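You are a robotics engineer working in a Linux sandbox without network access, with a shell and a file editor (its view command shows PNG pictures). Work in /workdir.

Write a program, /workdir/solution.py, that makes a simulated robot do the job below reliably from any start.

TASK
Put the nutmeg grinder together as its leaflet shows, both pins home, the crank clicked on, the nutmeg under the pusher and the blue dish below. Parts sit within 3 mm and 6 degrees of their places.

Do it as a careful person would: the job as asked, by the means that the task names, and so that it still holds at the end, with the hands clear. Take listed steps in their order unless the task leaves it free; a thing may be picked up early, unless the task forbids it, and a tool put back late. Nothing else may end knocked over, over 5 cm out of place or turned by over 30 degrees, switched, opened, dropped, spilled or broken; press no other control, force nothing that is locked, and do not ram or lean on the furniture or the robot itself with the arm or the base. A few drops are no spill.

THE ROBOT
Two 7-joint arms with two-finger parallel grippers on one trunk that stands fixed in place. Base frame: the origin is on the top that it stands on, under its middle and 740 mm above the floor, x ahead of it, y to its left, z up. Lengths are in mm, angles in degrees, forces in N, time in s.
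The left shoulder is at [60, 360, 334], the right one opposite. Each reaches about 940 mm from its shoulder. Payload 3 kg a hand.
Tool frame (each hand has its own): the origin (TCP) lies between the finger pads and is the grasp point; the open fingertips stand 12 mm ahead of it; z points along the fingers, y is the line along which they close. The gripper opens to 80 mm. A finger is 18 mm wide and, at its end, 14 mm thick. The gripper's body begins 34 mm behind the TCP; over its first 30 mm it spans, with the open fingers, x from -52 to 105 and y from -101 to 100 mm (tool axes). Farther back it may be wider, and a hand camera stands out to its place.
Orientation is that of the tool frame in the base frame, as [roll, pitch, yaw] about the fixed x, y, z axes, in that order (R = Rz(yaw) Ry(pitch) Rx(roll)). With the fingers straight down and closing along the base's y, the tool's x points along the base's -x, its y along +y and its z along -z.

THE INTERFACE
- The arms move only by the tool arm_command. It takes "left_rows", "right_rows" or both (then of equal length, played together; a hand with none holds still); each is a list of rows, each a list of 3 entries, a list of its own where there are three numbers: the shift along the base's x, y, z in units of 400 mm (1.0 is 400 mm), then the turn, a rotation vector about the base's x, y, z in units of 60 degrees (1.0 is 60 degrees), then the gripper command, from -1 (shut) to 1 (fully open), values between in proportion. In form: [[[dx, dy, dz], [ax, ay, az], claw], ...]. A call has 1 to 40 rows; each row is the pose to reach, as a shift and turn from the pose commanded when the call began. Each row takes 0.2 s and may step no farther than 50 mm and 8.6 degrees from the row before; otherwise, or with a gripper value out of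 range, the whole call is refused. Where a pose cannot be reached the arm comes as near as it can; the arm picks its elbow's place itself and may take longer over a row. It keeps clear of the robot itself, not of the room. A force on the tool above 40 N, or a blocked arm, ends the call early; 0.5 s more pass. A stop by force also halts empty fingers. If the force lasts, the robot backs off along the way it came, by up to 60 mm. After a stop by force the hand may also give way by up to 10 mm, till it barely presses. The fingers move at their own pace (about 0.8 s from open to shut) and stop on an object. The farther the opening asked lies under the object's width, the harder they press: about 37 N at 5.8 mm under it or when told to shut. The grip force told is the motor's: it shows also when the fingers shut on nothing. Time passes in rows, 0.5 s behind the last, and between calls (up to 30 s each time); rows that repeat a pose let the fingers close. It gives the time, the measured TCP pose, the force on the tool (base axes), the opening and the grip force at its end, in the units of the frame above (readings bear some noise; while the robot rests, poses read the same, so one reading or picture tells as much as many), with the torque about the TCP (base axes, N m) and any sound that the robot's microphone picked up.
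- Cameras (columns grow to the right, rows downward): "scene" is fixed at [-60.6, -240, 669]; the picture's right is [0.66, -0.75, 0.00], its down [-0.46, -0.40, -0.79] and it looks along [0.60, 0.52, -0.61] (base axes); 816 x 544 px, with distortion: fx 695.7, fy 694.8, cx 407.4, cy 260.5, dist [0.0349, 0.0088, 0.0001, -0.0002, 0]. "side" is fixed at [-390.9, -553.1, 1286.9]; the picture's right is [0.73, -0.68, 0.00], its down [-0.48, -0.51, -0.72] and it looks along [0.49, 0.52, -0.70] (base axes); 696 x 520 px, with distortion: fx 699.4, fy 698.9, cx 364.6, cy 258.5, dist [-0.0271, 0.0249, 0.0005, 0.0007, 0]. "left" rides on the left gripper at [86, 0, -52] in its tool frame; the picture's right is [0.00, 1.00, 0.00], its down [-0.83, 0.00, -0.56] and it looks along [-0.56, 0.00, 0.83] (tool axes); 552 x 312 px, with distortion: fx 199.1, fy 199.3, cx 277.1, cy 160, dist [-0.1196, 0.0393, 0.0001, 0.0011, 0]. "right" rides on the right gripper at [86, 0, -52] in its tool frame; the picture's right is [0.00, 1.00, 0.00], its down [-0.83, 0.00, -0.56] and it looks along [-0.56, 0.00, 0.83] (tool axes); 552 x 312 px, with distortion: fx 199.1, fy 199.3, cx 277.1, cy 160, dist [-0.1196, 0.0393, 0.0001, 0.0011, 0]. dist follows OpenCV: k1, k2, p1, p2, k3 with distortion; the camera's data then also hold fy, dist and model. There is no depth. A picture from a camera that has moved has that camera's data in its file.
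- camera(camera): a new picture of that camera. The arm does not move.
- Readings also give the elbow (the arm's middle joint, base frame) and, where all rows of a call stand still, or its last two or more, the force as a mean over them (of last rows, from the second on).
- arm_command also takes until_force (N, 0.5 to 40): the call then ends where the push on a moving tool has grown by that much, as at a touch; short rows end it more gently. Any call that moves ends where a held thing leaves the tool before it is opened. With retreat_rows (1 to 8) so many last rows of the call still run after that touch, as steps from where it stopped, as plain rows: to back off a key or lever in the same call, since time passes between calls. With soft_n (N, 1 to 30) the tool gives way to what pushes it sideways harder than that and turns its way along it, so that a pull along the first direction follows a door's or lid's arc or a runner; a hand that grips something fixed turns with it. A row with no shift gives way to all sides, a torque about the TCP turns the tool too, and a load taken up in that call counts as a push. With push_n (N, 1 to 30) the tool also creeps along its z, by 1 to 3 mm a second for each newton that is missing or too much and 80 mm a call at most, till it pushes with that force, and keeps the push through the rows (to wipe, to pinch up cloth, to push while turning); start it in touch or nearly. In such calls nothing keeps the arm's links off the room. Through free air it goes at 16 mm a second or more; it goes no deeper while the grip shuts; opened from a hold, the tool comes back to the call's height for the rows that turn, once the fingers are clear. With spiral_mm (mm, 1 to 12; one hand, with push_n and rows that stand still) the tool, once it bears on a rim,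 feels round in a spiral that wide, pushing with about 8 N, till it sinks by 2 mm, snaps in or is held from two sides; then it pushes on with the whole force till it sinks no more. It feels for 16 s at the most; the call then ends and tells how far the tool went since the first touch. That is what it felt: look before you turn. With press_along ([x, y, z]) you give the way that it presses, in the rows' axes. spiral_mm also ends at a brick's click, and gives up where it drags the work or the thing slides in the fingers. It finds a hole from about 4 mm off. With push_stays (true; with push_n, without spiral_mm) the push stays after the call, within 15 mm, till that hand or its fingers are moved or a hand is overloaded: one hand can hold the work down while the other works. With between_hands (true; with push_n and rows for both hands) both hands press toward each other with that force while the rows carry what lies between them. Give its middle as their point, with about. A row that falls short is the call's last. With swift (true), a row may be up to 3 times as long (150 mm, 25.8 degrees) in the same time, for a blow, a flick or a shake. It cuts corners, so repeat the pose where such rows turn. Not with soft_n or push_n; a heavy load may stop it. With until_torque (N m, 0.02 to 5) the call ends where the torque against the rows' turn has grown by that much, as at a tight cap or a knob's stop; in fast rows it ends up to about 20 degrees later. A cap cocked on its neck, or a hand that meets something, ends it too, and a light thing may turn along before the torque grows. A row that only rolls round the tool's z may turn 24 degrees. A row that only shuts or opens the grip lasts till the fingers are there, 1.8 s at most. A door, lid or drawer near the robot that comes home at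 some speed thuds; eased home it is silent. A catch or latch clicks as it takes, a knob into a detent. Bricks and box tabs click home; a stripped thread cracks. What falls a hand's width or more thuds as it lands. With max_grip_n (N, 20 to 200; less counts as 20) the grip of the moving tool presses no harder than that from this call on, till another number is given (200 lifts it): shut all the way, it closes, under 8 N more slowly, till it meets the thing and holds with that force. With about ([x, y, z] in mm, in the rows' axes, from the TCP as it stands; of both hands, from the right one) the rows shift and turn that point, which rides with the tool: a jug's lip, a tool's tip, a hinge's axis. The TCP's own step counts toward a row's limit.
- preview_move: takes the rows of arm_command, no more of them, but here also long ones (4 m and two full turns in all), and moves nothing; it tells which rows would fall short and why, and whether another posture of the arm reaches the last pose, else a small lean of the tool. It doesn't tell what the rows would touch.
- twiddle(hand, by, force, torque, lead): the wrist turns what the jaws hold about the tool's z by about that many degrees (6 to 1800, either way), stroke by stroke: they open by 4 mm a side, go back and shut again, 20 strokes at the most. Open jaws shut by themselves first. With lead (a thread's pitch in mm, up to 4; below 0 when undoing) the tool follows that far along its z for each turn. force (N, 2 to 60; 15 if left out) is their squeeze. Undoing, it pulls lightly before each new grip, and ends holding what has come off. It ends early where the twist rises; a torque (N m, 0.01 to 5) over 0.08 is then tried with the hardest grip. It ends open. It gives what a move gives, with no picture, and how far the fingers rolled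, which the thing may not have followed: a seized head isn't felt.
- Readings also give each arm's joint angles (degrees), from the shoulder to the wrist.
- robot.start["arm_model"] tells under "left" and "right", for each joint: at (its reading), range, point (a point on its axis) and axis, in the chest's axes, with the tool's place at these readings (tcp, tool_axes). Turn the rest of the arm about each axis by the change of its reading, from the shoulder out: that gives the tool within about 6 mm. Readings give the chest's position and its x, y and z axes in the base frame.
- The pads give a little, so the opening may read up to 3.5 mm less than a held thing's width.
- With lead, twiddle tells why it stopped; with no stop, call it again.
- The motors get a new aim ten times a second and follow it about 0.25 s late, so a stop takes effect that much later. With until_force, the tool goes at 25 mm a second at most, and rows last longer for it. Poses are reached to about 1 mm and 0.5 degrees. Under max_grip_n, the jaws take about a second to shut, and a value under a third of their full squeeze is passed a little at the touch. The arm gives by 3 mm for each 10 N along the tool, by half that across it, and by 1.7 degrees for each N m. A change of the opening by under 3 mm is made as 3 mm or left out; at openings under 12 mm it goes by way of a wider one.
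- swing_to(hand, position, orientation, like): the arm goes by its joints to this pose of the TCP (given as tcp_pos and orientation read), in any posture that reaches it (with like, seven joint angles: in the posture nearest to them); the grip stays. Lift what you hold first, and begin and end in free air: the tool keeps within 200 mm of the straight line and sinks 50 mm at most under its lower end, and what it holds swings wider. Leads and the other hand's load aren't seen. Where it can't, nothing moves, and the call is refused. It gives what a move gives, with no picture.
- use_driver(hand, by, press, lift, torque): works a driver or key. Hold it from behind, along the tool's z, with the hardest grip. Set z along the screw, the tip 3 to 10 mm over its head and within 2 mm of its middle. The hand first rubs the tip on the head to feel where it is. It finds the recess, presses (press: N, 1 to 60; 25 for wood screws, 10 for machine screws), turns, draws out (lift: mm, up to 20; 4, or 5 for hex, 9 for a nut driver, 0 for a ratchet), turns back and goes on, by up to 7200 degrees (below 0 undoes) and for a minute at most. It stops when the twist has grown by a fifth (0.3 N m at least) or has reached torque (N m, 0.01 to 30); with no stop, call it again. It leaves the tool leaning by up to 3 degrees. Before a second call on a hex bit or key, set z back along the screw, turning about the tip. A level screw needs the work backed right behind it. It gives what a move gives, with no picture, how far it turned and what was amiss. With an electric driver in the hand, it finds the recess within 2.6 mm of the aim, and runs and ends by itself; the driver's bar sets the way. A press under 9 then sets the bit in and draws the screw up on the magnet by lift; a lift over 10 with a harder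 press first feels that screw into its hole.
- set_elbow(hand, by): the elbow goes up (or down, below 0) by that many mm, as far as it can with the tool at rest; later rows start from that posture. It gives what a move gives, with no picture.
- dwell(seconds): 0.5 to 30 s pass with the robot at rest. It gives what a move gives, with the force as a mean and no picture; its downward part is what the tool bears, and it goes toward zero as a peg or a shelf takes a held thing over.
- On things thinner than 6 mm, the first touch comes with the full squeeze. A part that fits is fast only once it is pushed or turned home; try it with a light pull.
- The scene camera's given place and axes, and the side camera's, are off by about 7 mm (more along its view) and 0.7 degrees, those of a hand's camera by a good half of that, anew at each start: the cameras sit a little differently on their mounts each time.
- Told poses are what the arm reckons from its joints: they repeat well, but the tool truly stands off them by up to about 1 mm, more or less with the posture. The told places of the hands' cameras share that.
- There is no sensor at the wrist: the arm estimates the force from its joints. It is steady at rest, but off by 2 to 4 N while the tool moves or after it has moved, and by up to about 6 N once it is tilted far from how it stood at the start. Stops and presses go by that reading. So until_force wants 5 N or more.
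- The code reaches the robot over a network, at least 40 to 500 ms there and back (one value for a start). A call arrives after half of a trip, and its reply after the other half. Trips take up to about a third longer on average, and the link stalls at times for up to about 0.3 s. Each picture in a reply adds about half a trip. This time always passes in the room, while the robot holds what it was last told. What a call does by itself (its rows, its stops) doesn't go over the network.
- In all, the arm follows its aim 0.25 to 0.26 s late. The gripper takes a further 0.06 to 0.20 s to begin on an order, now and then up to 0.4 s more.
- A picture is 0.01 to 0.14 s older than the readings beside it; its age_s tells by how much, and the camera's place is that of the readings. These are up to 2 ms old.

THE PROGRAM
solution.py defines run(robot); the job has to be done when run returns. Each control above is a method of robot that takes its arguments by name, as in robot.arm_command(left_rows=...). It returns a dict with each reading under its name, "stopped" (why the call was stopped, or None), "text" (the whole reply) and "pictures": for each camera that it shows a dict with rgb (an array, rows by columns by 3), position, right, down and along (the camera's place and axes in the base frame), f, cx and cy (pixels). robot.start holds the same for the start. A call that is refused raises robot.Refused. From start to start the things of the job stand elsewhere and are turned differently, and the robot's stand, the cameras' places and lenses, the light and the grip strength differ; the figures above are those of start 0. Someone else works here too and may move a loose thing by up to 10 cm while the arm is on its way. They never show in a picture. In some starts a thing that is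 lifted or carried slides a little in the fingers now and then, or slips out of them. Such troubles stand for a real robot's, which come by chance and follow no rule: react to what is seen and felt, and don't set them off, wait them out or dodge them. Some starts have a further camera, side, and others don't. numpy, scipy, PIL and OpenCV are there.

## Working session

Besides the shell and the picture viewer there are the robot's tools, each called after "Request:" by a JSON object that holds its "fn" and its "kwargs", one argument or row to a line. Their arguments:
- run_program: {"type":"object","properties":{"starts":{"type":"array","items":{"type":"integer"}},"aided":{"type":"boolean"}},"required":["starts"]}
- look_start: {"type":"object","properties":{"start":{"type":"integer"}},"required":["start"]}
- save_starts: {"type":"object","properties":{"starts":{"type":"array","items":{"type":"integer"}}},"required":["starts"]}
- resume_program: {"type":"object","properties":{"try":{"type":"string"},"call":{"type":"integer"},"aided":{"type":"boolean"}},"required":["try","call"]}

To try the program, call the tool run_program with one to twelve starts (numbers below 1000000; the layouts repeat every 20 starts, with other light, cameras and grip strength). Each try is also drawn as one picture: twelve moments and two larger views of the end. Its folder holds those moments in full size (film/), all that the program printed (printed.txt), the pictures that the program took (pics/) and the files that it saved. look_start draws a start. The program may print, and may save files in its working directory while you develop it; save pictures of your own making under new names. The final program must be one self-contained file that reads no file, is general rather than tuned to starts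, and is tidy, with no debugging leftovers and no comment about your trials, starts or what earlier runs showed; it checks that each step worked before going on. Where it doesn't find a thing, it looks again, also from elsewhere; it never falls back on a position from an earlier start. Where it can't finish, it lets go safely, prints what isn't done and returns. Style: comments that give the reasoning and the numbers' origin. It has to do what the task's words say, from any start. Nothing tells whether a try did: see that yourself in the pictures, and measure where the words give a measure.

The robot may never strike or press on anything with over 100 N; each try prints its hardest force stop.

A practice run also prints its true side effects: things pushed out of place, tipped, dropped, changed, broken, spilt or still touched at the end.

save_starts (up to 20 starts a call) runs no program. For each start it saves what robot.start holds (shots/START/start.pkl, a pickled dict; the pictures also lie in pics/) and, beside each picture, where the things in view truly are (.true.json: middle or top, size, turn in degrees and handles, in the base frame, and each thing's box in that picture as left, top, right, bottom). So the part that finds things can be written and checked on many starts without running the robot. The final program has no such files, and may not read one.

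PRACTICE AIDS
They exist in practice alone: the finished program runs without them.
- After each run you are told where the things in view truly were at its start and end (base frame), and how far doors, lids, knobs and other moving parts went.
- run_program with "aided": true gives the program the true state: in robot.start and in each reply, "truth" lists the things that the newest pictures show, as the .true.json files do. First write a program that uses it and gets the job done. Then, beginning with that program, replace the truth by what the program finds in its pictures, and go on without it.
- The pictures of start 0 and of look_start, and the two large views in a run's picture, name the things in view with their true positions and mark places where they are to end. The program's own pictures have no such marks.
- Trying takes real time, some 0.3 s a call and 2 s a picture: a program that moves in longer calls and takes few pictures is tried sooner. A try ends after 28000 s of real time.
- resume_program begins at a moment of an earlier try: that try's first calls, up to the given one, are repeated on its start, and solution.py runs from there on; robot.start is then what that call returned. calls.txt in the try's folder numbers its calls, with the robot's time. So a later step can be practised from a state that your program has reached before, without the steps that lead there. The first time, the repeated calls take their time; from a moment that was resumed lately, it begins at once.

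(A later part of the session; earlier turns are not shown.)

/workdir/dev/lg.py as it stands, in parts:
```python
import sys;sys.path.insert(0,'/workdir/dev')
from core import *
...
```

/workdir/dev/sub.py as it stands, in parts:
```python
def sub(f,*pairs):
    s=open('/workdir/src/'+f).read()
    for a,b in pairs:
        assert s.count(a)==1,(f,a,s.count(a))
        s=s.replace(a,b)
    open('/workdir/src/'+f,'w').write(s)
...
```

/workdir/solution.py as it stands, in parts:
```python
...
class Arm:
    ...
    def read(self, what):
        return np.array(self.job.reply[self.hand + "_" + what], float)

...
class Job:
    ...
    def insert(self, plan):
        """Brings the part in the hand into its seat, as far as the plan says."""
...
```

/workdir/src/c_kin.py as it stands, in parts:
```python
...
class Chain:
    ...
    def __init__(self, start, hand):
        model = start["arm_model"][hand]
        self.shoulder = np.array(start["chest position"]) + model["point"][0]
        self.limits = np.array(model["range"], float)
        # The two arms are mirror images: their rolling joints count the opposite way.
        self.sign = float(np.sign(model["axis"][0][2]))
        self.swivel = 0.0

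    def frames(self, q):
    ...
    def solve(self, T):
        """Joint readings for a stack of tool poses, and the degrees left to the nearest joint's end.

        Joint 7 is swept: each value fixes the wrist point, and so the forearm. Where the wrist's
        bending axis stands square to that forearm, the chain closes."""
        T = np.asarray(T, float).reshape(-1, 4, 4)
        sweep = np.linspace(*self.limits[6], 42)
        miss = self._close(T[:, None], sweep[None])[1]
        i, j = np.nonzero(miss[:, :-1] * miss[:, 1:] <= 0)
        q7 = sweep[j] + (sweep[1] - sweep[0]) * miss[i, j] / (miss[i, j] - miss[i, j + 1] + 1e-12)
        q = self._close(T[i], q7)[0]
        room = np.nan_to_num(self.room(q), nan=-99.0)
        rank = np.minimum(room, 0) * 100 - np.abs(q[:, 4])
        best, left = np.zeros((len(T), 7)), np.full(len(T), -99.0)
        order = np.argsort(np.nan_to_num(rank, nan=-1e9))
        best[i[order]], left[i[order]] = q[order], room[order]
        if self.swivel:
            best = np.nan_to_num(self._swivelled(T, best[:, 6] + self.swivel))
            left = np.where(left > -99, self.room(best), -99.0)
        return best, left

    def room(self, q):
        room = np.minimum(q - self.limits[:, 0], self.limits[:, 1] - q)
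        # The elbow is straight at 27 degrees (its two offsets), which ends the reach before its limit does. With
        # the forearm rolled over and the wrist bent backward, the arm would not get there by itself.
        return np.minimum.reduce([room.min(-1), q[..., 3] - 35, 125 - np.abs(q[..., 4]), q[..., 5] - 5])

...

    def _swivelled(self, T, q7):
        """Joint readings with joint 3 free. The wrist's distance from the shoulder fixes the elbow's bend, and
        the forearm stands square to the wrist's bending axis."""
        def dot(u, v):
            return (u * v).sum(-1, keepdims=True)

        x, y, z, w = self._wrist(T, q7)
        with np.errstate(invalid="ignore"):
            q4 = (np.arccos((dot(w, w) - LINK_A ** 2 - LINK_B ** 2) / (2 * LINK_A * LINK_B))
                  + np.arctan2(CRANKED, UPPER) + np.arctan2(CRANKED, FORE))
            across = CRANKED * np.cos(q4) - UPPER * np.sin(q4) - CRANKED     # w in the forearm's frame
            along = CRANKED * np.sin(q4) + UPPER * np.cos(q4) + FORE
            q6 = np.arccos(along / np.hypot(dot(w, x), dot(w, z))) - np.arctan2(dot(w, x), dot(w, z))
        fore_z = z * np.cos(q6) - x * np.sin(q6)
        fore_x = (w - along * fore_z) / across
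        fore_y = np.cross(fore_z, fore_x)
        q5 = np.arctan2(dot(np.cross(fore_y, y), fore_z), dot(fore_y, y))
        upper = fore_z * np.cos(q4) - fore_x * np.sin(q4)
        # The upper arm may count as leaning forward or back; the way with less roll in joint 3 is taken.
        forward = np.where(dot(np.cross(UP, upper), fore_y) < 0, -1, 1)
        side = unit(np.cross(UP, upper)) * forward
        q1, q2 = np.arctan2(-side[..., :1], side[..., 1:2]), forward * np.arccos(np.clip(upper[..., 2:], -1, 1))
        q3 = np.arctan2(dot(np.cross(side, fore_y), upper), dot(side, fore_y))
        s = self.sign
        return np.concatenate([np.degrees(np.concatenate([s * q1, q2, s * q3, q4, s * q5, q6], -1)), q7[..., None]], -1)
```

```bash
cd /workdir; cat src/e_vision.py src/f_find.py
```

```text
# ---------------------------------------------------------------------------
# Seeing: the parts' edges are drawn into pictures, and poses are moved till they lie on the edges there
# ---------------------------------------------------------------------------


def hidden(P, tri):
    """Which points lie over 1 mm behind one of the triangles; both are given in the camera's frame."""
    a, b, c = tri[:, 0], tri[:, 1], tri[:, 2]
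    n = np.cross(b - a, c - a)
    depth = (n * a).sum(1)
    a, b, c, n, depth = (v[depth < 0] for v in (a, b, c, n, depth))
    Q = P - unit(P)
    inside = (Q @ np.cross(a, b).T <= 0) & (Q @ np.cross(b, c).T <= 0) & (Q @ np.cross(c, a).T <= 0)
    return (inside & (Q @ n.T < depth)).any(1)


def facing(edges, eye):
    """Which edge points may show from an eye in their own frame: those on the outline, and sharp ones."""
    sight = unit(eye - edges[:, :3])
    one, two = (edges[:, 6:9] * sight).sum(1), (edges[:, 9:12] * sight).sum(1)
    return ((one > 0) != (two > 0)) | ((edges[:, 12] > 0) & (np.maximum(one, two) > 0.1))


class Mount:
    """How far a camera sits off its told place, and how well that is known."""

    def __init__(self, mm=4.0, degrees=0.5):    # a hand camera's errors as the robot's description gives them
        self.fix = np.zeros(6)
        self.kept = np.zeros(6)
        self.weight = self.at_first = np.diag(1 / np.array([mm, mm, 2 * mm, degrees, degrees, degrees]) ** 2)

    def forget(self):
        """Makes ready for a fit to the same pictures again, which must not count twice."""
        self.kept, self.weight = np.zeros(6), self.at_first


class View:
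    """A hand's picture with its camera, the tool's pose, the fingers' opening and what they hold."""

    def __init__(self, picture, mount, tool, width, load=()):
        axes = np.stack([picture["right"], picture["down"], picture["along"]], 1)
        self.told = pose(picture["position"], Rotation.from_matrix(axes).as_matrix())
        self.mount, self.tool, self.width = mount, tool, width
        self.own = np.zeros(6)      # what this picture alone is off by, as the arm is in this posture
        self.f = np.array([picture["f"], picture.get("fy", picture["f"])])
        self.c = np.array([picture["cx"], picture["cy"]])
        self.dist = np.array(picture.get("dist", np.zeros(5)), float)
        self.rgb = np.asarray(picture["rgb"])
        self.size = np.array(self.rgb.shape[1::-1])
        self.image = cv2.GaussianBlur(self.rgb.astype(np.float32), (0, 0), 0.6)
        self.fingers = [(finger_shape(width), tool)]
        # What rides with the hand must not be mistaken for things in the room, so a margin round it is left out.
        self.free = np.pad(np.ones(self.size[::-1] - 4, np.uint8), 2)
        for shape, T in [*self.fingers, *load]:
            for corners in self.pixels(apply(inv(self.T) @ T, shape.tri)):
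                cv2.fillConvexPoly(self.free, corners.astype(np.int32), 0)
        self.free = cv2.erode(self.free, np.ones((11, 11)))

    @property
    def T(self):
        return self.told @ twist(self.mount.fix + self.own)

    def pixels(self, Q):
        """Where points in the camera's frame lie in the picture."""
        z = np.maximum(Q[..., 2], 1e-3)
        x, y = np.clip(Q[..., 0] / z, -3, 3), np.clip(Q[..., 1] / z, -3, 3)
        k1, k2, p1, p2, k3 = self.dist
        r2 = x * x + y * y
        g = 1 + r2 * (k1 + r2 * (k2 + r2 * k3))
        return np.stack([x * g + 2 * p1 * x * y + p2 * (r2 + 2 * x * x),
                         y * g + p1 * (r2 + 2 * y * y) + 2 * p2 * x * y], -1) * self.f + self.c

    def outline(self, shape, T, others=(), held=False):
        """The edge points of a shape that show: in its frame, in the picture, and the way across each."""
        to_camera = inv(self.T)
        C, e = to_camera @ T, shape.edges
        Q = apply(C, e[:, :3])
        uv = self.pixels(Q)
        inside = (Q[:, 2] > 20) & (uv > 3).all(1) & (uv < self.size - 4).all(1)
        i = np.nonzero(inside & facing(e, inv(C)[:3, 3]))[0]
        i = i[held | (self.free[uv[i, 1].astype(int), uv[i, 0].astype(int)] > 0)]
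        for other, S in [(shape, T), *self.fingers, *others]:
            if len(i):
                tri = apply(to_camera @ S, other.tri)
                corners = self.pixels(tri.reshape(-1, 3))
                k = ((uv[i] > corners.min(0) - 3) & (uv[i] < corners.max(0) + 3)).all(1)
                if k.any():
                    k[k] = hidden(Q[i[k]], tri)
                    i = i[~k]
        along = unit(self.pixels(Q[i] + 0.5 * e[i, 3:6] @ C[:3, :3].T) - uv[i])
        return e[i, :3], uv[i], np.c_[-along[:, 1], along[:, 0]]

    def profiles(self, uv, across, span):
        """The colour's change across each edge point, every half pixel: as it is, and evened for brightness."""
        steps = np.arange(-span - 0.5, span + 0.51, 0.5)
        colour = 0
        for aside in (-1, 0, 1):
            X = (uv + aside * across[:, ::-1] * [1, -1])[:, None] + across[:, None] * steps[:, None]
            X = X.astype(np.float32)
            colour = colour + cv2.remap(self.image, X[..., 0], X[..., 1], cv2.INTER_CUBIC,
                                        borderMode=cv2.BORDER_REPLICATE) / 3
        raw = np.linalg.norm(colour[:, 2:] - colour[:, :-2], axis=2)
        return steps[1:-1], raw, raw * np.sqrt(100 / (np.abs(colour[:, 1:-1]).mean(2) + 10))

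    def match(self, uv, across, reach, near):
        """How far the picture's edge lies from each point, and the weight of that finding.

        Single points would snap to the wrong one of two close edges, so the whole outline first votes
        on a common shift of up to `reach` pixels; each point then takes the edge `near` that."""
        steps, raw, strength = self.profiles(uv, across, reach + 2 * near + 0.5)
        rows, voted = np.arange(len(uv)), np.zeros(len(uv))
        if reach:
            shifts = np.mgrid[-reach:reach + 0.1:0.5, -reach:reach + 0.1:0.5].reshape(2, -1)
            shifts = shifts[:, np.hypot(*shifts) <= reach]
            at = np.rint((across @ shifts - steps[0]) * 2).astype(int)
            votes = (strength / (strength + 10))[rows[:, None], at].sum(0)
            voted = across @ shifts[:, (votes * (1 - 0.1 * (np.hypot(*shifts) / reach) ** 2)).argmax()]
        before, top, after = raw[:, :-2], raw[:, 1:-1], raw[:, 2:]
        steps, strength = steps[1:-1], strength[:, 1:-1]
        peak = (top > before) & (top >= after) & (strength > 2)
        j = (peak * np.minimum(strength, 25) ** 0.7 * np.exp(-0.5 * ((steps - voted[:, None]) / near) ** 2)).argmax(1)
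        before, top, after, peak, strength = (v[rows, j] for v in (before, top, after, peak, strength))
        offset = steps[j] + 0.25 * (before - after) / np.minimum(before - 2 * top + after, -1e-6)
        weight = peak * strength / (strength + 6) / (1 + ((offset - voted) / near) ** 2) ** 2
        return np.where(peak, offset, 0), weight


class Body:
    """Parts that move as one in a fit. `sigma` tells how far (mm, degrees) it may lie from T along and
    about the axes of `axes`; 0 fixes it. With `held`, poses are given in the tool frame."""

    def __init__(self, parts, T, sigma, axes=EYE4, held=False):
        self.parts, self.start, self.axes, self.held = parts, T, axes, held
        self.weight = 1 / np.maximum(np.array(sigma, float), 1e-4) ** 2
        self.move = np.zeros(6)
        self.score, self.points, self.spread = 0.0, 0, np.array(sigma, float)

    @property
    def T(self):
        return self.start @ self.axes @ twist(self.move) @ inv(self.axes)

    def seen_from(self, view):
        return view.tool @ self.T if self.held else self.T


# Errors of neighbouring edge points go together, so each counts as if it were 1.5 pixels unsure.
PIXEL_WEIGHT = 1 / 1.5 ** 2
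# From posture to posture the told tool pose is off by some tenths of a mm.
POSTURE_WEIGHT = 1 / np.array([0.25, 0.25, 0.25, 0.05, 0.05, 0.05]) ** 2
FINE = ((0, 1.5), (0, 1.0), (0, 1.0))


def fit(bodies, views, reaches=(4, 2), screens=(), learn=False):
    """Moves bodies, and camera mounts as far as they are unsure, till the edges agree (Gauss-Newton).

    `screens` are further things that may hide them. With `learn`, the mounts keep what was found."""
    mounts = list({id(v.mount): v.mount for v in views}.values())
    items = bodies + mounts + views
    at = {id(item): np.arange(6) + 6 * k for k, item in enumerate(items)}
    for reach, near in [(r, 1.5) for r in reaches] + list(FINE):
        H, g = np.zeros((6 * len(items),) * 2), np.zeros(6 * len(items))
        for body in bodies:
            body.score, body.points = 0.0, 0
        for view in views:
            shown = [(body, SHAPES[name], body.seen_from(view) @ S) for body in bodies for name, S in body.parts]
            for body in bodies:
                found = [(T, *view.outline(shape, T, [s[1:] for s in shown if s[2] is not T] + list(screens), body.held))
                         for owner, shape, T in shown if owner is body]
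                if sum(len(f[1]) for f in found) < 8:
                    continue
                W = np.vstack([apply(T, P) for T, P, _, _ in found])
                uv, across = np.vstack([f[2] for f in found]), np.vstack([f[3] for f in found])
                offset, weight = view.match(uv, across, reach, near)
                body.score += weight.sum()
                body.points += len(weight)
                camera, frame = view.T, body.seen_from(view) @ body.axes
                Q = apply(inv(camera), W)
                G = np.stack([((view.pixels(Q + 0.01 * d) - uv) * across).sum(1) / 0.01 for d in np.eye(3)], 1)
                by_camera = -np.c_[G, np.radians(np.cross(Q, G))]
                G = G @ camera[:3, :3].T @ frame[:3, :3]
                by_body = np.c_[G, np.radians(np.cross(apply(inv(frame), W), G))]
                J = np.c_[by_body, by_camera, by_camera]
                k = np.r_[at[id(body)], at[id(view.mount)], at[id(view)]]
                H[np.ix_(k, k)] += J.T @ (J * weight[:, None]) * PIXEL_WEIGHT
                g[k] += J.T @ (weight * offset) * PIXEL_WEIGHT
        priors = ([(np.diag(b.weight), b.move) for b in bodies] + [(m.weight, m.fix - m.kept) for m in mounts]
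                  + [(np.diag(POSTURE_WEIGHT), v.own) for v in views])
        for item, (weight, value) in zip(items, priors):
            H[np.ix_(at[id(item)], at[id(item)])] += weight
            g[at[id(item)]] -= weight @ value
        unsure = np.linalg.inv(H)
        step = unsure @ g
        for item, value in zip(items, [b.move for b in bodies] + [m.fix for m in mounts] + [v.own for v in views]):
            value += step[at[id(item)]]
    for body in bodies:
        body.score /= max(body.points, 1)
        body.spread = np.sqrt(np.diag(unsure)[at[id(body)]])
    for mount in mounts:
        if learn:
            mount.kept, mount.weight = mount.fix.copy(), np.linalg.inv(unsure[np.ix_(at[id(mount)], at[id(mount)])])
        mount.fix = mount.kept.copy()
    for view in views:
        view.own[:] = 0


# ---------------------------------------------------------------------------
# Finding: pictures are laid onto level slices over the table, where a part's edges agree at their height
# ---------------------------------------------------------------------------

CELL, LEVEL = 2.5, 5.0      # mm across and up; a picture from 350 mm has 1.8 mm a pixel


def tints(image):
    """How red, blue, dark grey, pale and brown each pixel is, from 0 to 1. Ratios hold in any light; wood, which
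    is nearest to red, has more green than blue."""
    r, g, b = np.moveaxis(image, -1, 0)
    total = r + g + b + 30
    grey = (0.13 - np.abs(r - b) / total) / 0.05
    return np.clip([((r - 2 * g + b) / total - 0.05) / 0.1, ((b - r) / total - 0.03) / 0.08,
                    np.minimum(grey, (450 - total) / 100), np.minimum(grey + 0.5, (total - 300) / 100),
                    ((r - b) / total - 0.06) / 0.06], 0, 1)


RED, BLUE, DARK, PALE, BROWN = range(5)
# Points inside a part, with the colour that is seen there from any side.
PAINT = {
    "base": [(DARK, x, y, 14) for x in (-55, 0, 55) for y in (-35, 35)],
    "pin": [(RED, 0, 0, -11)],
    "drum": [(RED, 23 * np.cos(a), 23 * np.sin(a), 2) for a in range(6)],
    "crank": [(RED, 0, 0, 11), (DARK, 55.5, 0, -14)],
    "chute": [(RED, x, y, 21) for x in (-14, 14) for y in (-14, 14)],
    "nutmeg": [(BROWN, x, y, 13) for x in (-2, 2) for y in (-2, 2)],
    "dish": [(BLUE, x, y, 10) for x in (-12, 12) for y in (-12, 12)],
    "leaflet": [(PALE, x, 6, 15) for x in range(-195, 196, 30)],
}


class Slices:
    """What some views show of a patch of the table, slice by slice.

    An edge is a complex number whose angle is twice the edge's: so its two sides count alike, while
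    edges that cross, as in clutter, cancel. `slack` (mm) widens the edges for cameras that are unsure."""

    def __init__(self, views, low, high, slack):
        self.views, self.low, self.slack, self.done = views, np.array(low, float), slack, {}
        self.grid = np.stack(np.meshgrid(np.arange(low[0], high[0], CELL), np.arange(low[1], high[1], CELL), [0.0]),
                             -1)[:, :, 0]

    def __getitem__(self, level):
        if level not in self.done:
            edges, colours, count = 0, 0, 0.5       # half a blank view, so that one view alone counts less
            for view in self.views:
                Q = apply(inv(view.T), self.grid + UP * level * LEVEL)
                u, v = np.moveaxis(view.pixels(Q).astype(np.float32), -1, 0)
                image = cv2.remap(view.image, u, v, cv2.INTER_LINEAR, borderMode=cv2.BORDER_REPLICATE)
                seen = cv2.remap(view.free, u, v, cv2.INTER_NEAREST) * (Q[..., 2] > 20)
                slope = (cv2.Sobel(image, -1, 1, 0) + 1j * cv2.Sobel(image, -1, 0, 1)) / 8
                edge = (slope * slope).sum(2) * 100 / (image.mean(2) + 10)
                size = np.sqrt(np.abs(edge)) + 1e-6
                edges, colours, count = edges + seen * edge / size / (size + 8), colours + seen * tints(image), count + seen
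            layers = np.stack([edges.real, edges.imag, *colours]) / count
            self.done[level] = [cv2.GaussianBlur(a.astype(np.float32), (0, 0), self.slack / CELL) for a in layers]
        return self.done[level]

    def gather(self, terms):
        """For each place of a thing, the weighted sum of layers at points that go with it."""
        total = np.zeros(self.grid.shape[:2], np.float32)
        rows, columns = total.shape
        for layer, weight, (x, y, z) in terms:
            i, j = int(round(y / CELL)), int(round(x / CELL))
            if abs(i) < rows and abs(j) < columns:
                part = total[max(-i, 0):rows - max(i, 0), max(-j, 0):columns - max(j, 0)]
                part += weight * self[int(round(z / LEVEL))][layer][max(i, 0):rows + min(i, 0), max(j, 0):columns + min(j, 0)]
        return total

    def guesses(self, name, lying, period, count, taken):
        """The likeliest poses of a part that rests as `lying` does; it looks the same every `period` degrees."""
        shape, eye = SHAPES[name], TR(0, 0, 400) @ RX(180)
        C = inv(eye) @ lying
        e = shape.edges[facing(shape.edges, inv(C)[:3, 3])]
        e = e[~hidden(apply(C, e[:, :3]), apply(C, shape.tri))]
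        P, d = apply(lying, e[:, :3]), e[:, 3:6] @ lying[:3, :3].T
        keep = np.nonzero((np.abs(d[:, 2]) < 0.9) & (P[:, 2] < 100))[0]
        keep = np.random.default_rng(0).permutation(keep)[:90]
        P, across = P[keep], -unit(d[keep, :2]).view(complex)[:, 0] ** 2
        paint = np.array(PAINT.get(name.strip("12"), np.zeros((0, 4))))
        # From one turn to the next, the farthest point goes by two cells.
        yaws = np.linspace(0, period, int(np.radians(period) * np.hypot(*P.T[:2]).max() / (2 * CELL)) + 1, False)
        best, best_yaw = np.full(self.grid.shape[:2], -1.0), np.zeros(self.grid.shape[:2])
        for yaw in yaws:
            Q, w = apply(RZ(yaw), P), across * np.exp(2j * np.radians(yaw)) / len(P)
            score = self.gather([(0, float(a.real), p) for a, p in zip(w, Q)] + [(1, float(a.imag), p) for a, p in zip(w, Q)])
            if len(paint):
                spots = apply(RZ(yaw) @ lying, paint[:, 1:])
                score *= self.gather([(2 + int(c), 1 / len(paint), p) for c, p in zip(paint[:, 0], spots)])
            best_yaw[score > best] = yaw
            best = np.maximum(best, score)
        i, j = np.nonzero((best >= cv2.dilate(best, np.ones((7, 7)))) & (best > 0.05))
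        order = np.argsort(-best[i, j])[:60]
        found = [(best[i[k], j[k]], pose(self.grid[i[k], j[k]]) @ RZ(best_yaw[i[k], j[k]]) @ lying) for k in order]
        # Two things cannot fill the same room.
        points = np.vstack([shape.edges[::5, :3]] + [S[:3, 3] for S, _, _ in shape.solids])
        points = np.c_[points, np.zeros(len(points))]
        return [(score, T) for score, T in found if distance(placed(T[None], points), taken)[0] > -5][:count]


def on_side(height, length):
    """A part with its z level, along y, and its middle over the origin."""
    return TR(0, 0, height) @ RX(-90) @ TR(0, 0, -length / 2)


# How each part can rest on the table, the way it is laid out first, and the degrees after which it looks
# the same again. Pins and drum come on the rest.
LYING = {
    "base": [(EYE4, 360)], "leaflet": [(EYE4, 360)],
    "dish": [(EYE4, 1)],
    "chute": [(EYE4, 90), (on_side(18, 42), 180)],
    "crank": [(on_side(14, 0) @ RZ(a) @ TR(-28, 0, 0), 360) for a in (180, 0)],
    "housing": [(EYE4, 360)] + [(on_side(h, 93) @ RZ(a), 360) for h, a in ((28, 0), (28, 180), (25, 90), (29, 270))],
    "pin1": [(on_side(19, 27), 360), (on_side(9, 27), 360)],
    "pin2": [(on_side(19, 27), 360), (on_side(9, 27), 360)],
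    "drum": [(on_side(39, 88) @ RZ(90), 360), (on_side(24, 88) @ RZ(90), 360), (EYE4, 1)],
    "column": [(EYE4, 90), (on_side(15, 80), 180)],
    "pusher": [(EYE4, 90), (on_side(14, 60), 360)],
    "nutmeg": [(EYE4, 1)],
}
# Share of an outline that lies on edges: a part that is there gets 0.42 to 0.8, clutter mostly under 0.35.
SURE, LIKELY, ABSENT = 0.46, 0.38, 0.3


def others(places, *names):
    return [(SHAPES[name], T) for name, T in places.items() if name not in names]


def resting(name, T, mm, degrees, loose=0.0):
    """A part that may have slid on what it rests on; a `loose` one may also lie higher or aslant."""
    middle = apply(T, SHAPES[name].tri.mean((0, 1)))
    yaw = 0 if name in ("dish", "nutmeg") else degrees
    return Body([(name, EYE4)], T, (mm, mm, loose, 2 * loose, 2 * loose, yaw), axes=inv(T) @ pose(middle))


def painted(name, T, views, screens):
    """How much of its colour shows where a part would be at T, from 0 to 1. A third of the points may lie behind
    the part's other faces."""
    shares = []
    for view in views:
        to_camera = inv(view.T)
        for colour, *point in PAINT.get(name.rstrip("12"), ()):
            Q = apply(to_camera @ T, [point])
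            u, v = np.clip(view.pixels(Q)[0], 0, view.size - 1).astype(int)
            if view.free[v, u] and not any(hidden(Q, apply(to_camera @ S, shape.tri))[0] for shape, S in screens):
                shares.append(tints(view.image[v, u])[colour])
    return min(1.5 * sum(shares) / max(len(shares), 1), 1.0)


def hole_contrast(T, views, screens):
    """How much darker than their faces the column's pin holes look, if it stands at T."""
    spots = np.array([[x, 0, z] for x, z in ((0, 0), (1, 0), (-1, 0), (0, 1), (0, -1), (7, 0), (-7, 0), (0, 7), (0, -7))])
    total, weights = 0.0, 0.01
    for view in views:
        to_camera = inv(view.T)
        for side in (1, -1):
            for z in (12.7, 66.8):
                Q = apply(to_camera @ T, spots + [0, side * 14.8, z])
                squarely = -side * unit(Q[0]) @ (to_camera @ T)[:3, 1]
                u, v = np.clip(view.pixels(Q), 0, view.size - 1).T.astype(np.float32)
                if (squarely > 0.2 and view.free[v.astype(int), u.astype(int)].all()
                        and not any(hidden(Q[:1], apply(to_camera @ S, shape.tri))[0] for shape, S in screens)):
                    grey = cv2.remap(view.image, u[None], v[None], cv2.INTER_LINEAR)[0].mean(1)
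                    weight = squarely * (200 / Q[0, 2]) ** 2
                    total, weights = total + weight * (1 - grey[:5].mean() / grey[5:].mean()), weights + weight
    return total / weights


def fitted(name, T, views, screens, mm, loose=0.0):
    """A resting part fitted from about T. What its outline hardly tells is settled by trying each way:
    where the housing's mouth is, and which of the column's faces have the holes."""
    upright = abs(T[2, 2]) > 0.9
    bodies = [resting(name, T @ RZ(a), mm, 8, loose) for a in range(0, 360, 90 if name == "housing" and upright else 360)]
    for body in bodies:
        fit([body], views, (mm * 200 / np.mean([gap(view.T, T)[0] for view in views]) // 0.5 * 0.5 + 1,), screens)
    body = max(bodies, key=lambda body: body.score)
    if name == "column" and hole_contrast(body.T @ RZ(90), views, screens) > hole_contrast(body.T, views, screens) + 0.03:
        body.start, body.axes = body.start @ RZ(90), RZ(-90) @ body.axes
    return body


def find(name, slices, places, anyhow=False):
    """The pose of a part in the slices, or None. `places` are the other things; with `anyhow` it may have
    fallen over."""
    views, screens = slices.views, others(places, name)
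    taken = solids_of(places, but=[name, "rest"] if name in ("pin1", "pin2", "drum") else [name])
    guesses = [guess for lying, period in LYING[name][:None if anyhow else 1]
               for guess in slices.guesses(name, lying, period, 12, taken)]
    best = None
    for k, (_, T) in enumerate(sorted(guesses, key=lambda guess: -guess[0])):
        body = fitted(name, T, views, screens, 2 * slices.slack + 1, 2 * anyhow)
        if body.points > 30 and body.score > (best.score if best else LIKELY):
            best = body
        if best and best.score > SURE and k >= 4 * anyhow:
            break
    return best and best.T


def rest_under(places):
    """The rest is wood on wood and shows badly, but at first the pins and the drum lie on it: their middles
    at (-65, -15), (-15, -15) and (60, 0)."""
    pins = (apply(places["pin1"], [0, 0, 13.5]) + apply(places["pin2"], [0, 0, 13.5])) / 2
    x, y, _ = apply(places["drum"], [0, 0, 44])
    return TR(x, y, 0) @ RZ(np.degrees(np.arctan2(y - pins[1], x - pins[0]) - np.arctan2(15, 100))) @ TR(-60, 0, 0)
```

```bash
cd /workdir; cp src/c_kin.py dev/c_kin_swivel.py.txt; python3 - <<'E'
import sys; sys.path.insert(0,'/workdir/dev')
from sub import *
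sub('src/c_kin.py', ("        self.swivel = 0.0\n", ""), ("""        if self.swivel:
            best = np.nan_to_num(self._swivelled(T, best[:, 6] + self.swivel))
            left = np.where(left > -99, self.room(best), -99.0)
""", ""))
s=open('/workdir/src/c_kin.py').read()
s=s[:s.index("\n    def _swivelled")]
open('/workdir/src/c_kin.py','w').write(s)
E
tail -5 src/c_kin.py; cat dev/sub.py; cat dev/dbg.py; cat dev/d.sh; cat dev/build.py; python3 dev/build.py; wc -l solution.py
```

```text
        side = unit(np.cross(UP, upper)) * forward
        q1, q2 = np.arctan2(-side[..., :1], side[..., 1:2]), forward * np.arccos(np.clip(upper[..., 2:], -1, 1))
        q3 = np.arctan2(dot(np.cross(side, fore_y), upper), dot(side, fore_y))
        s = self.sign
        return np.concatenate([np.degrees(np.concatenate([s * q1, q2, s * q3, q4, s * q5, q6], -1)), q7[..., None]], -1)
def sub(f,*pairs):
    s=open('/workdir/src/'+f).read()
    for a,b in pairs:
        assert s.count(a)==1,(f,a,s.count(a))
        s=s.replace(a,b)
    open('/workdir/src/'+f,'w').write(s)
def cut(f,start,end,new):
    s=open('/workdir/src/'+f).read();assert s.count(start)==1,(start,s.count(start));a=s.index(start);b=s.index(end,a) if end else len(s)
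    open('/workdir/src/'+f,'w').write(s[:a]+new+s[b:])
import pickle,time as _time,traceback as _tb,copy as _copy
STATES={}
LOG=[];TRUTH={};LAST=[''];OUT=[None]
def dbg(*a):
    if OUT[0] is None:OUT[0]=open('dbg.txt','w')
    print(*a,flush=True,file=OUT[0])
    if not str(a[0]).startswith(' '):LAST[0]=' '.join(map(str,a[:2]))
def dbg_call(j,control,args,r):
    j.calls=getattr(j,'calls',0)+1
    STATES[j.calls]=_copy.deepcopy(dict(job={k:v for k,v in vars(j).items() if k not in('robot','reply','arms','left','right')},
        arms=[{k:(vars(v) if k=='mount' else v) for k,v in vars(a).items() if k not in('job','robot','chain','other')} for a in j.arms],q=[a.read('joint angles') for a in j.arms]))
    if r.get('stopped') and 'until_force' not in args:dbg('   stop:',control,r['stopped'])
    for l in r['text'].split('\n'):
        if 'heard' in l or 'short' in l:dbg('   #',j.calls,l[:200])
def dbg_look(a,r):
    TRUTH['now']=r.get('truth')
    p=r['pictures'][a.hand];LOG.append((f"{getattr(a.job,'calls',0)} {LAST[0]}",{k:p[k] for k in('position','right','down','along','f','fy','cx','cy','dist','rgb')},a.T,a.width,dict(a.job.places),a.load,a.grip,a.mount.fix.copy()));dbg(f'  [look {len(LOG)-1} call {a.job.calls} t {a.job.reply["time"]:.0f}]')
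def dbg_truth(j):
    dbg('found',{n:(T[:2,3].round().tolist(),round(yaw_of(T))) for n,T in j.places.items()})
def dbg_end(j):
    pickle.dump(LOG,open('log.pkl','wb'));pickle.dump(STATES,open('states.pkl','wb'));dbg('cpu',round(_time.process_time()))
MID={'pin':(0,0,13.5),'column':(0,0,40),'housing':(-2,0,46.5),'drum':(0,0,44),'chute':(0,0,21),'nutmeg':(0,0,11),'pusher':(0,0,30),'dish':(0,0,12),'base':(0,0,20),'crank':(28,0,-2)}
def true_mid(name,near):
    key={'drum':'grating','base':'iron'}.get(kind(name),kind(name))
    c=[np.array(t['centre'],float) for t in (TRUTH.get('now') or []) if key in t['name']]
    return min(c,key=lambda p:np.linalg.norm(p-near)) if c else None
def dbg_held(a):
    mine=apply(a.T@a.grip,MID[kind(a.load)]);t=true_mid(a.load,mine)
    if t is not None:dbg('     truth-mine',(t-mine).round(1),'truth in tool',apply(inv(a.T),t).round(1))
def dbg_seen(j,name):
    mine=apply(j.places[name],MID[kind(name)]);t=true_mid(name,mine)
    if t is not None:dbg('     truth-mine',name,(t-mine).round(1))
#!/bin/bash
# dev/d.sh RUN_START [from-pattern] [to-pattern]: short log, or the full one between patterns
f=runs/$(printf %03d $((10#${1%_*})))_start${1#*_}/dbg.txt
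if [ -z "$2" ]; then grep -v '^cal\|push \|\[look\|  grinder\|  part\|truth-mine\|^found\|  before\|  grip\|  still\|would fall\|  down\|  stands\|  click False\|   way' $f | awk '!/^  load/ && (!/^  stayed/ || /SLID/)' | sed 's/^\(take [a-z0-9]* [a-z]* [0-9.]* [0-9]*\).*/\1/; s/^\(  peck [0-9]* [A-Za-z]* [-0-9.]*\).*/\1/; s/^  click True \([0-9.]*\).*/  click \1/' | cut -c1-150 | awk '/^  /{printf " |%s",substr($0,2);next}{printf "\n%s",$0}'; echo; else sed -n "/$2/,/${3:-^cpu}/p" $f | grep -v '  push \|would fall' | cut -c1-170; fi
import sys,glob,os,re
os.chdir('/workdir')
s=''.join(open(p).read() for p in sorted(glob.glob('src/*.py')))
clean=re.sub(r"(?m)^ *dbg\w*\(.*\n","",s).replace("    finally:\n","")
open('dev/core.py','w').write(clean)
if os.environ.get('FINAL'):open('solution.py','w').write(clean)
else:open('solution.py','w').write(s+''.join('\n\n'+open(e).read() for e in ['dev/aid.py','dev/dbg.py']+sys.argv[1:]))
2122 solution.pyTraceback (most recent call last):
  File "<stdin>", line 3, in <module>
  File "/workdir/dev/sub.py", line 2, in sub
    s=open('/workdir/src/'+f).read()
      ~~~~^^^^^^^^^^^^^^^^^^^
FileNotFoundError: [Errno 2] No such file or directory: '/workdir/src/src/c_kin.py'
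```

```bash
cd /workdir; python3 - <<'E'
import sys; sys.path.insert(0,'/workdir/dev')
from sub import *
sub('c_kin.py', ("        self.swivel = 0.0\n", ""), ("""        if self.swivel:
            best = np.nan_to_num(self._swivelled(T, best[:, 6] + self.swivel))
            left = np.where(left > -99, self.room(best), -99.0)
""", ""))
s=open('/workdir/src/c_kin.py').read()
s=s[:s.index("\n    def _swivelled")]
open('/workdir/src/c_kin.py','w').write(s)
E
tail -3 src/c_kin.py; python3 dev/build.py; wc -l solution.py
```

```text
        q = np.degrees(np.stack([s * q1, q2, 0 * q1, q4, s * q5, q6, 0 * q1], -1))
        q[..., 6] = q7
        return q, (fore * y).sum(-1)
2092 solution.py
```

Request:
{"fn": "run_program", "kwargs": {
  "starts": [13,15,16,17,19,2,7],
  "aided": true
}}

```text
start 13: the program ran to its end; ended at 839 s after 592 calls; force stops 0; side effects: none; picture: runs/046_start13/film.png
truly, at the start (base frame, mm): iron grinder base middle [368.0, 352.0, 20.0], turned -175.0 degrees; square column middle [213.0, 293.0, 40.0], turned -115.0 degrees; lock pin middle [455.0, 176.0, 19.0], turned 0.0 degrees; grinder housing middle [220.0, 414.0, 47.0], turned -70.0 degrees; lock pin middle [505.0, 176.0, 19.0], turned 0.0 degrees; grating drum middle [579.0, 191.0, 39.0], turned -159.0 degrees; feed chute middle [515.0, 426.0, 21.0], turned -99.0 degrees; round nutmeg middle [295.0, 242.0, 11.0], turned -39.0 degrees; wooden pusher middle [575.0, 328.0, 30.0], turned 77.0 degrees; blue catch dish middle [629.0, 414.0, 12.0], turned 113.0 degrees; red grinder crank middle [226.0, 173.0, 14.0], turned -96.0 degrees; grinder leaflet middle [441.0, 576.0, 133.0], turned 2.0 degrees; drum rest middle [519.0, 191.0, 11.0], turned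 0.0 degrees
truly, at the end (base frame, mm): iron grinder base middle [387.0, 351.0, 20.0], turned 2.0 degrees; square column middle [353.0, 350.0, 56.0], turned -178.0 degrees; lock pin middle [354.0, 341.0, 29.0], turned 3.0 degrees; grinder housing middle [351.0, 349.0, 119.0], turned 2.0 degrees; lock pin middle [353.0, 340.0, 83.0], turned 0.0 degrees; grating drum middle [351.0, 349.0, 124.0], turned 92.0 degrees; feed chute middle [353.0, 350.0, 175.0], turned -178.0 degrees; round nutmeg middle [353.0, 349.0, 157.0], turned -37.0 degrees; wooden pusher middle [352.0, 351.0, 198.0], turned 92.0 degrees; blue catch dish middle [420.0, 353.0, 23.0], turned 148.0 degrees; red grinder crank middle [299.0, 355.0, 97.0], turned -87.0 degrees

start 15: the program ran to its end; ended at 906 s after 625 calls; force stops 0; side effects: none; picture: runs/046_start15/film.png
truly, at the start (base frame, mm): iron grinder base middle [445.0, 350.0, 20.0], turned 2.0 degrees; square column middle [283.0, 420.0, 40.0], turned 34.0 degrees; lock pin middle [383.0, 159.0, 19.0], turned -2.0 degrees; grinder housing middle [216.0, 315.0, 47.0], turned -163.0 degrees; lock pin middle [433.0, 157.0, 19.0], turned -2.0 degrees; grating drum middle [509.0, 170.0, 39.0], turned -161.0 degrees; feed chute middle [300.0, 278.0, 21.0], turned -89.0 degrees; round nutmeg middle [423.0, 262.0, 11.0], turned 125.0 degrees; wooden pusher middle [572.0, 286.0, 30.0], turned 68.0 degrees; blue catch dish middle [609.0, 390.0, 12.0], turned 75.0 degrees; red grinder crank middle [229.0, 221.0, 14.0], turned -97.0 degrees; grinder leaflet middle [440.0, 583.0, 133.0], turned 0.0 degrees; drum rest middle [449.0, 171.0, 11.0], turned -2.0 degrees
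truly, at the end (base frame, mm): iron grinder base middle [405.0, 350.0, 20.0], turned 0.0 degrees; square column middle [371.0, 350.0, 56.0], turned 0.0 degrees; lock pin middle [371.0, 341.0, 29.0], turned 1.0 degrees; grinder housing middle [369.0, 350.0, 119.0], turned 0.0 degrees; lock pin middle [371.0, 341.0, 83.0], turned -1.0 degrees; grating drum middle [369.0, 349.0, 124.0], turned 90.0 degrees; feed chute middle [371.0, 350.0, 175.0], turned 90.0 degrees; round nutmeg middle [372.0, 354.0, 157.0], turned 65.0 degrees; wooden pusher middle [371.0, 349.0, 197.0], turned 0.0 degrees; blue catch dish middle [437.0, 350.0, 23.0], turned 106.0 degrees; red grinder crank middle [318.0, 350.0, 96.0], turned 31.0 degrees
chute: not where it was: chute

start 16: the program ran to its end; ended at 981 s after 593 calls; force stops 0; side effects: none; picture: runs/046_start16/film.png
truly, at the start (base frame, mm): iron grinder base middle [393.0, 338.0, 20.0], turned 158.0 degrees; square column middle [198.0, 105.0, 40.0], turned 153.0 degrees; lock pin middle [362.0, 136.0, 19.0], turned 1.0 degrees; grinder housing middle [232.0, 324.0, 47.0], turned -10.0 degrees; lock pin middle [412.0, 136.0, 19.0], turned 1.0 degrees; grating drum middle [487.0, 152.0, 39.0], turned -159.0 degrees; feed chute middle [626.0, 443.0, 21.0], turned -45.0 degrees; round nutmeg middle [208.0, 186.0, 11.0], turned -93.0 degrees; wooden pusher middle [653.0, 284.0, 30.0], turned -4.0 degrees; blue catch dish middle [551.0, 316.0, 12.0], turned -14.0 degrees; red grinder crank middle [259.0, 175.0, 14.0], turned -90.0 degrees; grinder leaflet middle [400.0, 584.0, 133.0], turned 0.0 degrees; drum rest middle [427.0, 151.0, 11.0], turned 1.0 degrees
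truly, at the end (base frame, mm): iron grinder base middle [394.0, 338.0, 20.0], turned -1.0 degrees; square column middle [360.0, 338.0, 56.0], turned 179.0 degrees; lock pin middle [361.0, 329.0, 83.0], turned 0.0 degrees; grinder housing middle [359.0, 338.0, 119.0], turned 0.0 degrees; lock pin middle [360.0, 329.0, 29.0], turned 0.0 degrees; grating drum middle [358.0, 338.0, 124.0], turned 90.0 degrees; feed chute middle [361.0, 337.0, 175.0], turned 0.0 degrees; round nutmeg middle [362.0, 334.0, 157.0], turned -94.0 degrees; wooden pusher middle [362.0, 338.0, 197.0], turned -90.0 degrees; blue catch dish middle [428.0, 337.0, 23.0], turned 16.0 degrees; red grinder crank middle [307.0, 337.0, 97.0], turned 76.0 degrees

start 17: the program ran to its end; ended at 880 s after 600 calls; force stops 0; side effects: none; picture: runs/046_start17/film.png
truly, at the start (base frame, mm): iron grinder base middle [435.0, 277.0, 20.0], turned -177.0 degrees; square column middle [181.0, 174.0, 40.0], turned -84.0 degrees; lock pin middle [432.0, 116.0, 19.0], turned 0.0 degrees; grinder housing middle [261.0, 324.0, 47.0], turned 165.0 degrees; lock pin middle [482.0, 116.0, 19.0], turned 0.0 degrees; grating drum middle [557.0, 131.0, 39.0], turned -160.0 degrees; feed chute middle [583.0, 226.0, 21.0], turned 178.0 degrees; round nutmeg middle [586.0, 299.0, 11.0], turned 39.0 degrees; wooden pusher middle [634.0, 359.0, 30.0], turned 47.0 degrees; blue catch dish middle [710.0, 179.0, 12.0], turned 138.0 degrees; red grinder crank middle [250.0, 177.0, 14.0], turned -80.0 degrees; grinder leaflet middle [379.0, 529.0, 133.0], turned 1.0 degrees; drum rest middle [497.0, 131.0, 11.0], turned 0.0 degrees
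truly, at the end (base frame, mm): iron grinder base middle [436.0, 277.0, 20.0], turned 1.0 degrees; square column middle [402.0, 276.0, 56.0], turned 0.0 degrees; lock pin middle [402.0, 267.0, 29.0], turned 0.0 degrees; grinder housing middle [400.0, 276.0, 119.0], turned 0.0 degrees; lock pin middle [402.0, 267.0, 83.0], turned 2.0 degrees; grating drum middle [400.0, 276.0, 124.0], turned 91.0 degrees; feed chute middle [403.0, 276.0, 175.0], turned -179.0 degrees; round nutmeg middle [402.0, 280.0, 157.0], turned 39.0 degrees; wooden pusher middle [403.0, 275.0, 197.0], turned 1.0 degrees; blue catch dish middle [468.0, 276.0, 23.0], turned 19.0 degrees; red grinder crank middle [349.0, 276.0, 97.0], turned -55.0 degrees

start 19: the program ran to its end; ended at 840 s after 604 calls; force stops 0; side effects: none; picture: runs/046_start19/film.png
truly, at the start (base frame, mm): iron grinder base middle [466.0, 372.0, 20.0], turned 171.0 degrees; square column middle [197.0, 212.0, 40.0], turned -105.0 degrees; lock pin middle [367.0, 199.0, 19.0], turned 2.0 degrees; grinder housing middle [193.0, 450.0, 47.0], turned -167.0 degrees; lock pin middle [417.0, 200.0, 19.0], turned 2.0 degrees; grating drum middle [491.0, 217.0, 39.0], turned -158.0 degrees; feed chute middle [626.0, 477.0, 21.0], turned 170.0 degrees; round nutmeg middle [675.0, 282.0, 11.0], turned -93.0 degrees; wooden pusher middle [601.0, 298.0, 30.0], turned 59.0 degrees; blue catch dish middle [624.0, 389.0, 12.0], turned 85.0 degrees; red grinder crank middle [261.0, 226.0, 14.0], turned -92.0 degrees; grinder leaflet middle [455.0, 611.0, 133.0], turned 0.0 degrees; drum rest middle [431.0, 215.0, 11.0], turned 2.0 degrees
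truly, at the end (base frame, mm): iron grinder base middle [467.0, 413.0, 20.0], turned -1.0 degrees; square column middle [433.0, 413.0, 56.0], turned 179.0 degrees; lock pin middle [433.0, 404.0, 29.0], turned 0.0 degrees; grinder housing middle [431.0, 413.0, 119.0], turned -1.0 degrees; lock pin middle [433.0, 404.0, 83.0], turned 0.0 degrees; grating drum middle [431.0, 413.0, 124.0], turned 89.0 degrees; feed chute middle [433.0, 413.0, 175.0], turned 89.0 degrees; round nutmeg middle [434.0, 417.0, 157.0], turned -93.0 degrees; wooden pusher middle [434.0, 413.0, 197.0], turned -1.0 degrees; blue catch dish middle [500.0, 412.0, 23.0], turned 84.0 degrees; red grinder crank middle [379.0, 414.0, 96.0], turned -82.0 degrees

start 2: the program ran to its end; ended at 886 s after 595 calls; force stops 0; side effects: none; picture: runs/046_start2/film.png
truly, at the start (base frame, mm): iron grinder base middle [365.0, 346.0, 20.0], turned 139.0 degrees; square column middle [198.0, 375.0, 40.0], turned -179.0 degrees; lock pin middle [412.0, 158.0, 19.0], turned 2.0 degrees; grinder housing middle [173.0, 231.0, 47.0], turned -96.0 degrees; lock pin middle [462.0, 159.0, 19.0], turned 2.0 degrees; grating drum middle [537.0, 176.0, 39.0], turned -158.0 degrees; feed chute middle [638.0, 117.0, 21.0], turned -89.0 degrees; round nutmeg middle [170.0, 134.0, 11.0], turned 114.0 degrees; wooden pusher middle [689.0, 405.0, 30.0], turned -67.0 degrees; blue catch dish middle [618.0, 364.0, 12.0], turned -168.0 degrees; red grinder crank middle [263.0, 152.0, 14.0], turned -89.0 degrees; grinder leaflet middle [452.0, 560.0, 133.0], turned 0.0 degrees; drum rest middle [477.0, 174.0, 11.0], turned 2.0 degrees
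truly, at the end (base frame, mm): iron grinder base middle [385.0, 327.0, 20.0], turned 0.0 degrees; square column middle [351.0, 327.0, 56.0], turned 180.0 degrees; lock pin middle [352.0, 318.0, 83.0], turned 0.0 degrees; grinder housing middle [350.0, 327.0, 119.0], turned 0.0 degrees; lock pin middle [351.0, 318.0, 29.0], turned 0.0 degrees; grating drum middle [349.0, 327.0, 124.0], turned 90.0 degrees; feed chute middle [352.0, 327.0, 175.0], turned -90.0 degrees; round nutmeg middle [353.0, 331.0, 157.0], turned 115.0 degrees; wooden pusher middle [353.0, 326.0, 197.0], turned 180.0 degrees; blue catch dish middle [417.0, 327.0, 23.0], turned -137.0 degrees; red grinder crank middle [298.0, 327.0, 97.0], turned -23.0 degrees

start 7: the program ran to its end; ended at 1291 s after 787 calls; force stops 0; side effects: none; picture: runs/046_start7/film.png
truly, at the start (base frame, mm): iron grinder base middle [425.0, 376.0, 20.0], turned -10.0 degrees; square column middle [271.0, 382.0, 40.0], turned 24.0 degrees; lock pin middle [385.0, 147.0, 19.0], turned -1.0 degrees; grinder housing middle [219.0, 306.0, 47.0], turned -47.0 degrees; lock pin middle [435.0, 146.0, 19.0], turned -1.0 degrees; grating drum middle [510.0, 159.0, 39.0], turned -161.0 degrees; feed chute middle [405.0, 264.0, 21.0], turned 175.0 degrees; round nutmeg middle [330.0, 278.0, 11.0], turned -146.0 degrees; wooden pusher middle [545.0, 280.0, 30.0], turned -38.0 degrees; blue catch dish middle [656.0, 344.0, 12.0], turned 180.0 degrees; red grinder crank middle [243.0, 161.0, 14.0], turned -86.0 degrees; grinder leaflet middle [433.0, 570.0, 133.0], turned 0.0 degrees; drum rest middle [450.0, 160.0, 11.0], turned -1.0 degrees
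truly, at the end (base frame, mm): iron grinder base middle [425.0, 376.0, 20.0], turned -10.0 degrees; square column middle [391.0, 382.0, 56.0], turned -9.0 degrees; lock pin middle [390.0, 373.0, 29.0], turned -8.0 degrees; grinder housing middle [390.0, 382.0, 119.0], turned -9.0 degrees; lock pin middle [390.0, 373.0, 83.0], turned -9.0 degrees; grating drum middle [390.0, 382.0, 124.0], turned 81.0 degrees; feed chute middle [392.0, 382.0, 175.0], turned 170.0 degrees; round nutmeg middle [393.0, 385.0, 157.0], turned -158.0 degrees; wooden pusher middle [392.0, 381.0, 197.0], turned -10.0 degrees; blue catch dish middle [456.0, 370.0, 23.0], turned 51.0 degrees; red grinder crank middle [339.0, 390.0, 97.0], turned 50.0 degrees
making room: not where it was: chute
drum: it sits 5.0 mm short, 0.6 mm aside and 1.4 degrees askew
crank: the crank slipped out of the fingers
crank: the right arm finds no clear way
crank: the crank has slid in the fingers
crank: the crank slipped out of the fingers
```

```bash
cd /workdir; dev/d.sh 46_13 | tail -22 | cut -c1-400; echo; dev/d.sh 46_7 | sed -n '/take drum/,/done crank/p' | cut -c1-600
```

```text
take base left 5.5 0
take column left 8.0 0 | peck 0 True -0.2 | seen column 0.61 [1.2 0.1 0.4] 199.8
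done column [1.2 0.1 0.4] 199.8
take pin1 left 5.5 0 | peck 0 True 0.1 | seen pin1 0.59 [0.  0.1 1. ] 241.1 | pushed left 1.0 6.1 from 2.0 | seen pin1 0.52 [-0.   0.1  0.6] 262.9
done pin1 [-0.   0.1  0.6] 262.9
take housing left 0.4 0 | peck 0 True -0.9 | seen housing 0.62 [-1.5  0.1  0.7] 306.6
done housing [-1.5  0.1  0.7] 306.6
take pin2 left 5.6 8 | peck 0 False 0.3 | seen pin2 0.61 [8.9 0.1 0.2] 351.1 | pushed left 4.3 8.3 from 10.9 | seen pin2 0.0 [-0.  0.  0.] 395.9 | seen pin2 0.46 [0.1 0.8 1.5] 402.4
done pin2 [0.1 0.8 1.5] 402.4
take drum left 8.0 19 | peck 0 True 23.5 | peck 1 True 23.4 | peck 2 False -0.2 | seen drum 0.61 [18.5  0.1  0.5] 457.1 | pushed left 7.0 3.7 from 20.5 | seen drum 0.52 [-0.4  1.   1.4] 515.6
done drum [-0.4  1.   1.4] 515.6
take crank right 6.1 0 | peck 0 False 0.3 |  # 409 heard: snap | click 10.7 | seen crank 0.51 [ 0.6  0.4 14.2] 615.4
done crank [ 0.6  0.4 14.2] 615.4
take chute left 8.0 0 | peck 0 True 12.2 | corner None [ 0.2  0.3 -4.8 -0.1  0.4  0.2] | peck 1 True 1.3 | seen chute 0.69 [0.8 0.7 0.3] 675.2
done chute [0.8 0.7 0.3] 675.2
take nutmeg right 8.0 48 | peck 0 False -0.3 | seen nutmeg 0.0 [0. 0. 0.] 721.4 | seen nutmeg 0.46 [-0.1  1.7  0.4] 742.4
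done nutmeg [-0.1  1.7  0.4] 742.4
take pusher left 5.0 10 | peck 0 False 0.8 | seen pusher 0.56 [-0.8  1.4  1.9] 781.9
done pusher [-0.8  1.4  1.9] 781.9
take dish left 2.4 0 | peck 0 True -0.5 | seen dish 0.47 [-0.5  0.5  0.2] 824.7
done dish [-0.5  0.5  0.2] 824.7
cpu 99

take drum left 8.0 19 | peck 0 False -0.1 | seen drum 0.65 [18.3  0.1  0.8] 496.0 | pushed left 6.9 4.4 from 20.3 | seen drum 0.47 [2.9 0.8 1.2] 563.2 | seen drum 0.52 [5.  0.6 1.4] 572.8
done drum [5.  0.6 1.4] 572.8
TROUBLE drum it sits 5.0 mm short, 0.6 mm aside and 1.4 degrees askew 357 | seen drum 0.53 [4.  0.6 1.5] 602.2 | pushed left 7.4 6.0 from 6.0 | seen drum 0.52 [1.3 0.4 0.7] 643.3
done drum [1.3 0.4 0.7] 643.3
take crank right 8.0 0 |  stop: arm_command stopped in row 11 (right hand): the held thing left the tool; the commanded pose is now the measured one
TROUBLE crank the crank slipped out of the fingers 421
refound crank [244.6, 229.2, 13.3] [90.4, -0.2, 81.7] was [283.1, 269.4, 72.4] [89.0, -7.7, 87.9]
take crank right 2.8 0
TROUBLE crank the right arm finds no clear way 445
take crank right 2.2 0 |  # 474 right hand out of reach, approached as far as the arm can: row 10 (row 10: the arm would meet the robot's body; short by 3.0 mm and 0.0 degre | stayed 0.4 68 SLID
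TROUBLE crank the crank has slid in the fingers 484 | barred right [243.9, 284.3, 17.0] [179.8, -6.4, 171.8]
take crank left 1.0 0
TROUBLE crank the crank slipped out of the fingers 529
refound crank [248.7, 226.6, 13.6] [92.2, 0.7, 81.6] was [245.7, 227.4, 36.6] [90.4, -0.1, 81.4]
take crank right 2.2 0 | peck 0 False -0.6 |  # 595 heard: snap | click 13.1 | seen crank 0.45 [0.7 0.4 4.6] 1011.8 | seen crank 0.38 [0.5 0.4 0.6] 1039.6 | seen crank 0.46 [0.1 1.  0.5] 1043.1
done crank [0.1 1.  0.5] 1043.1
```

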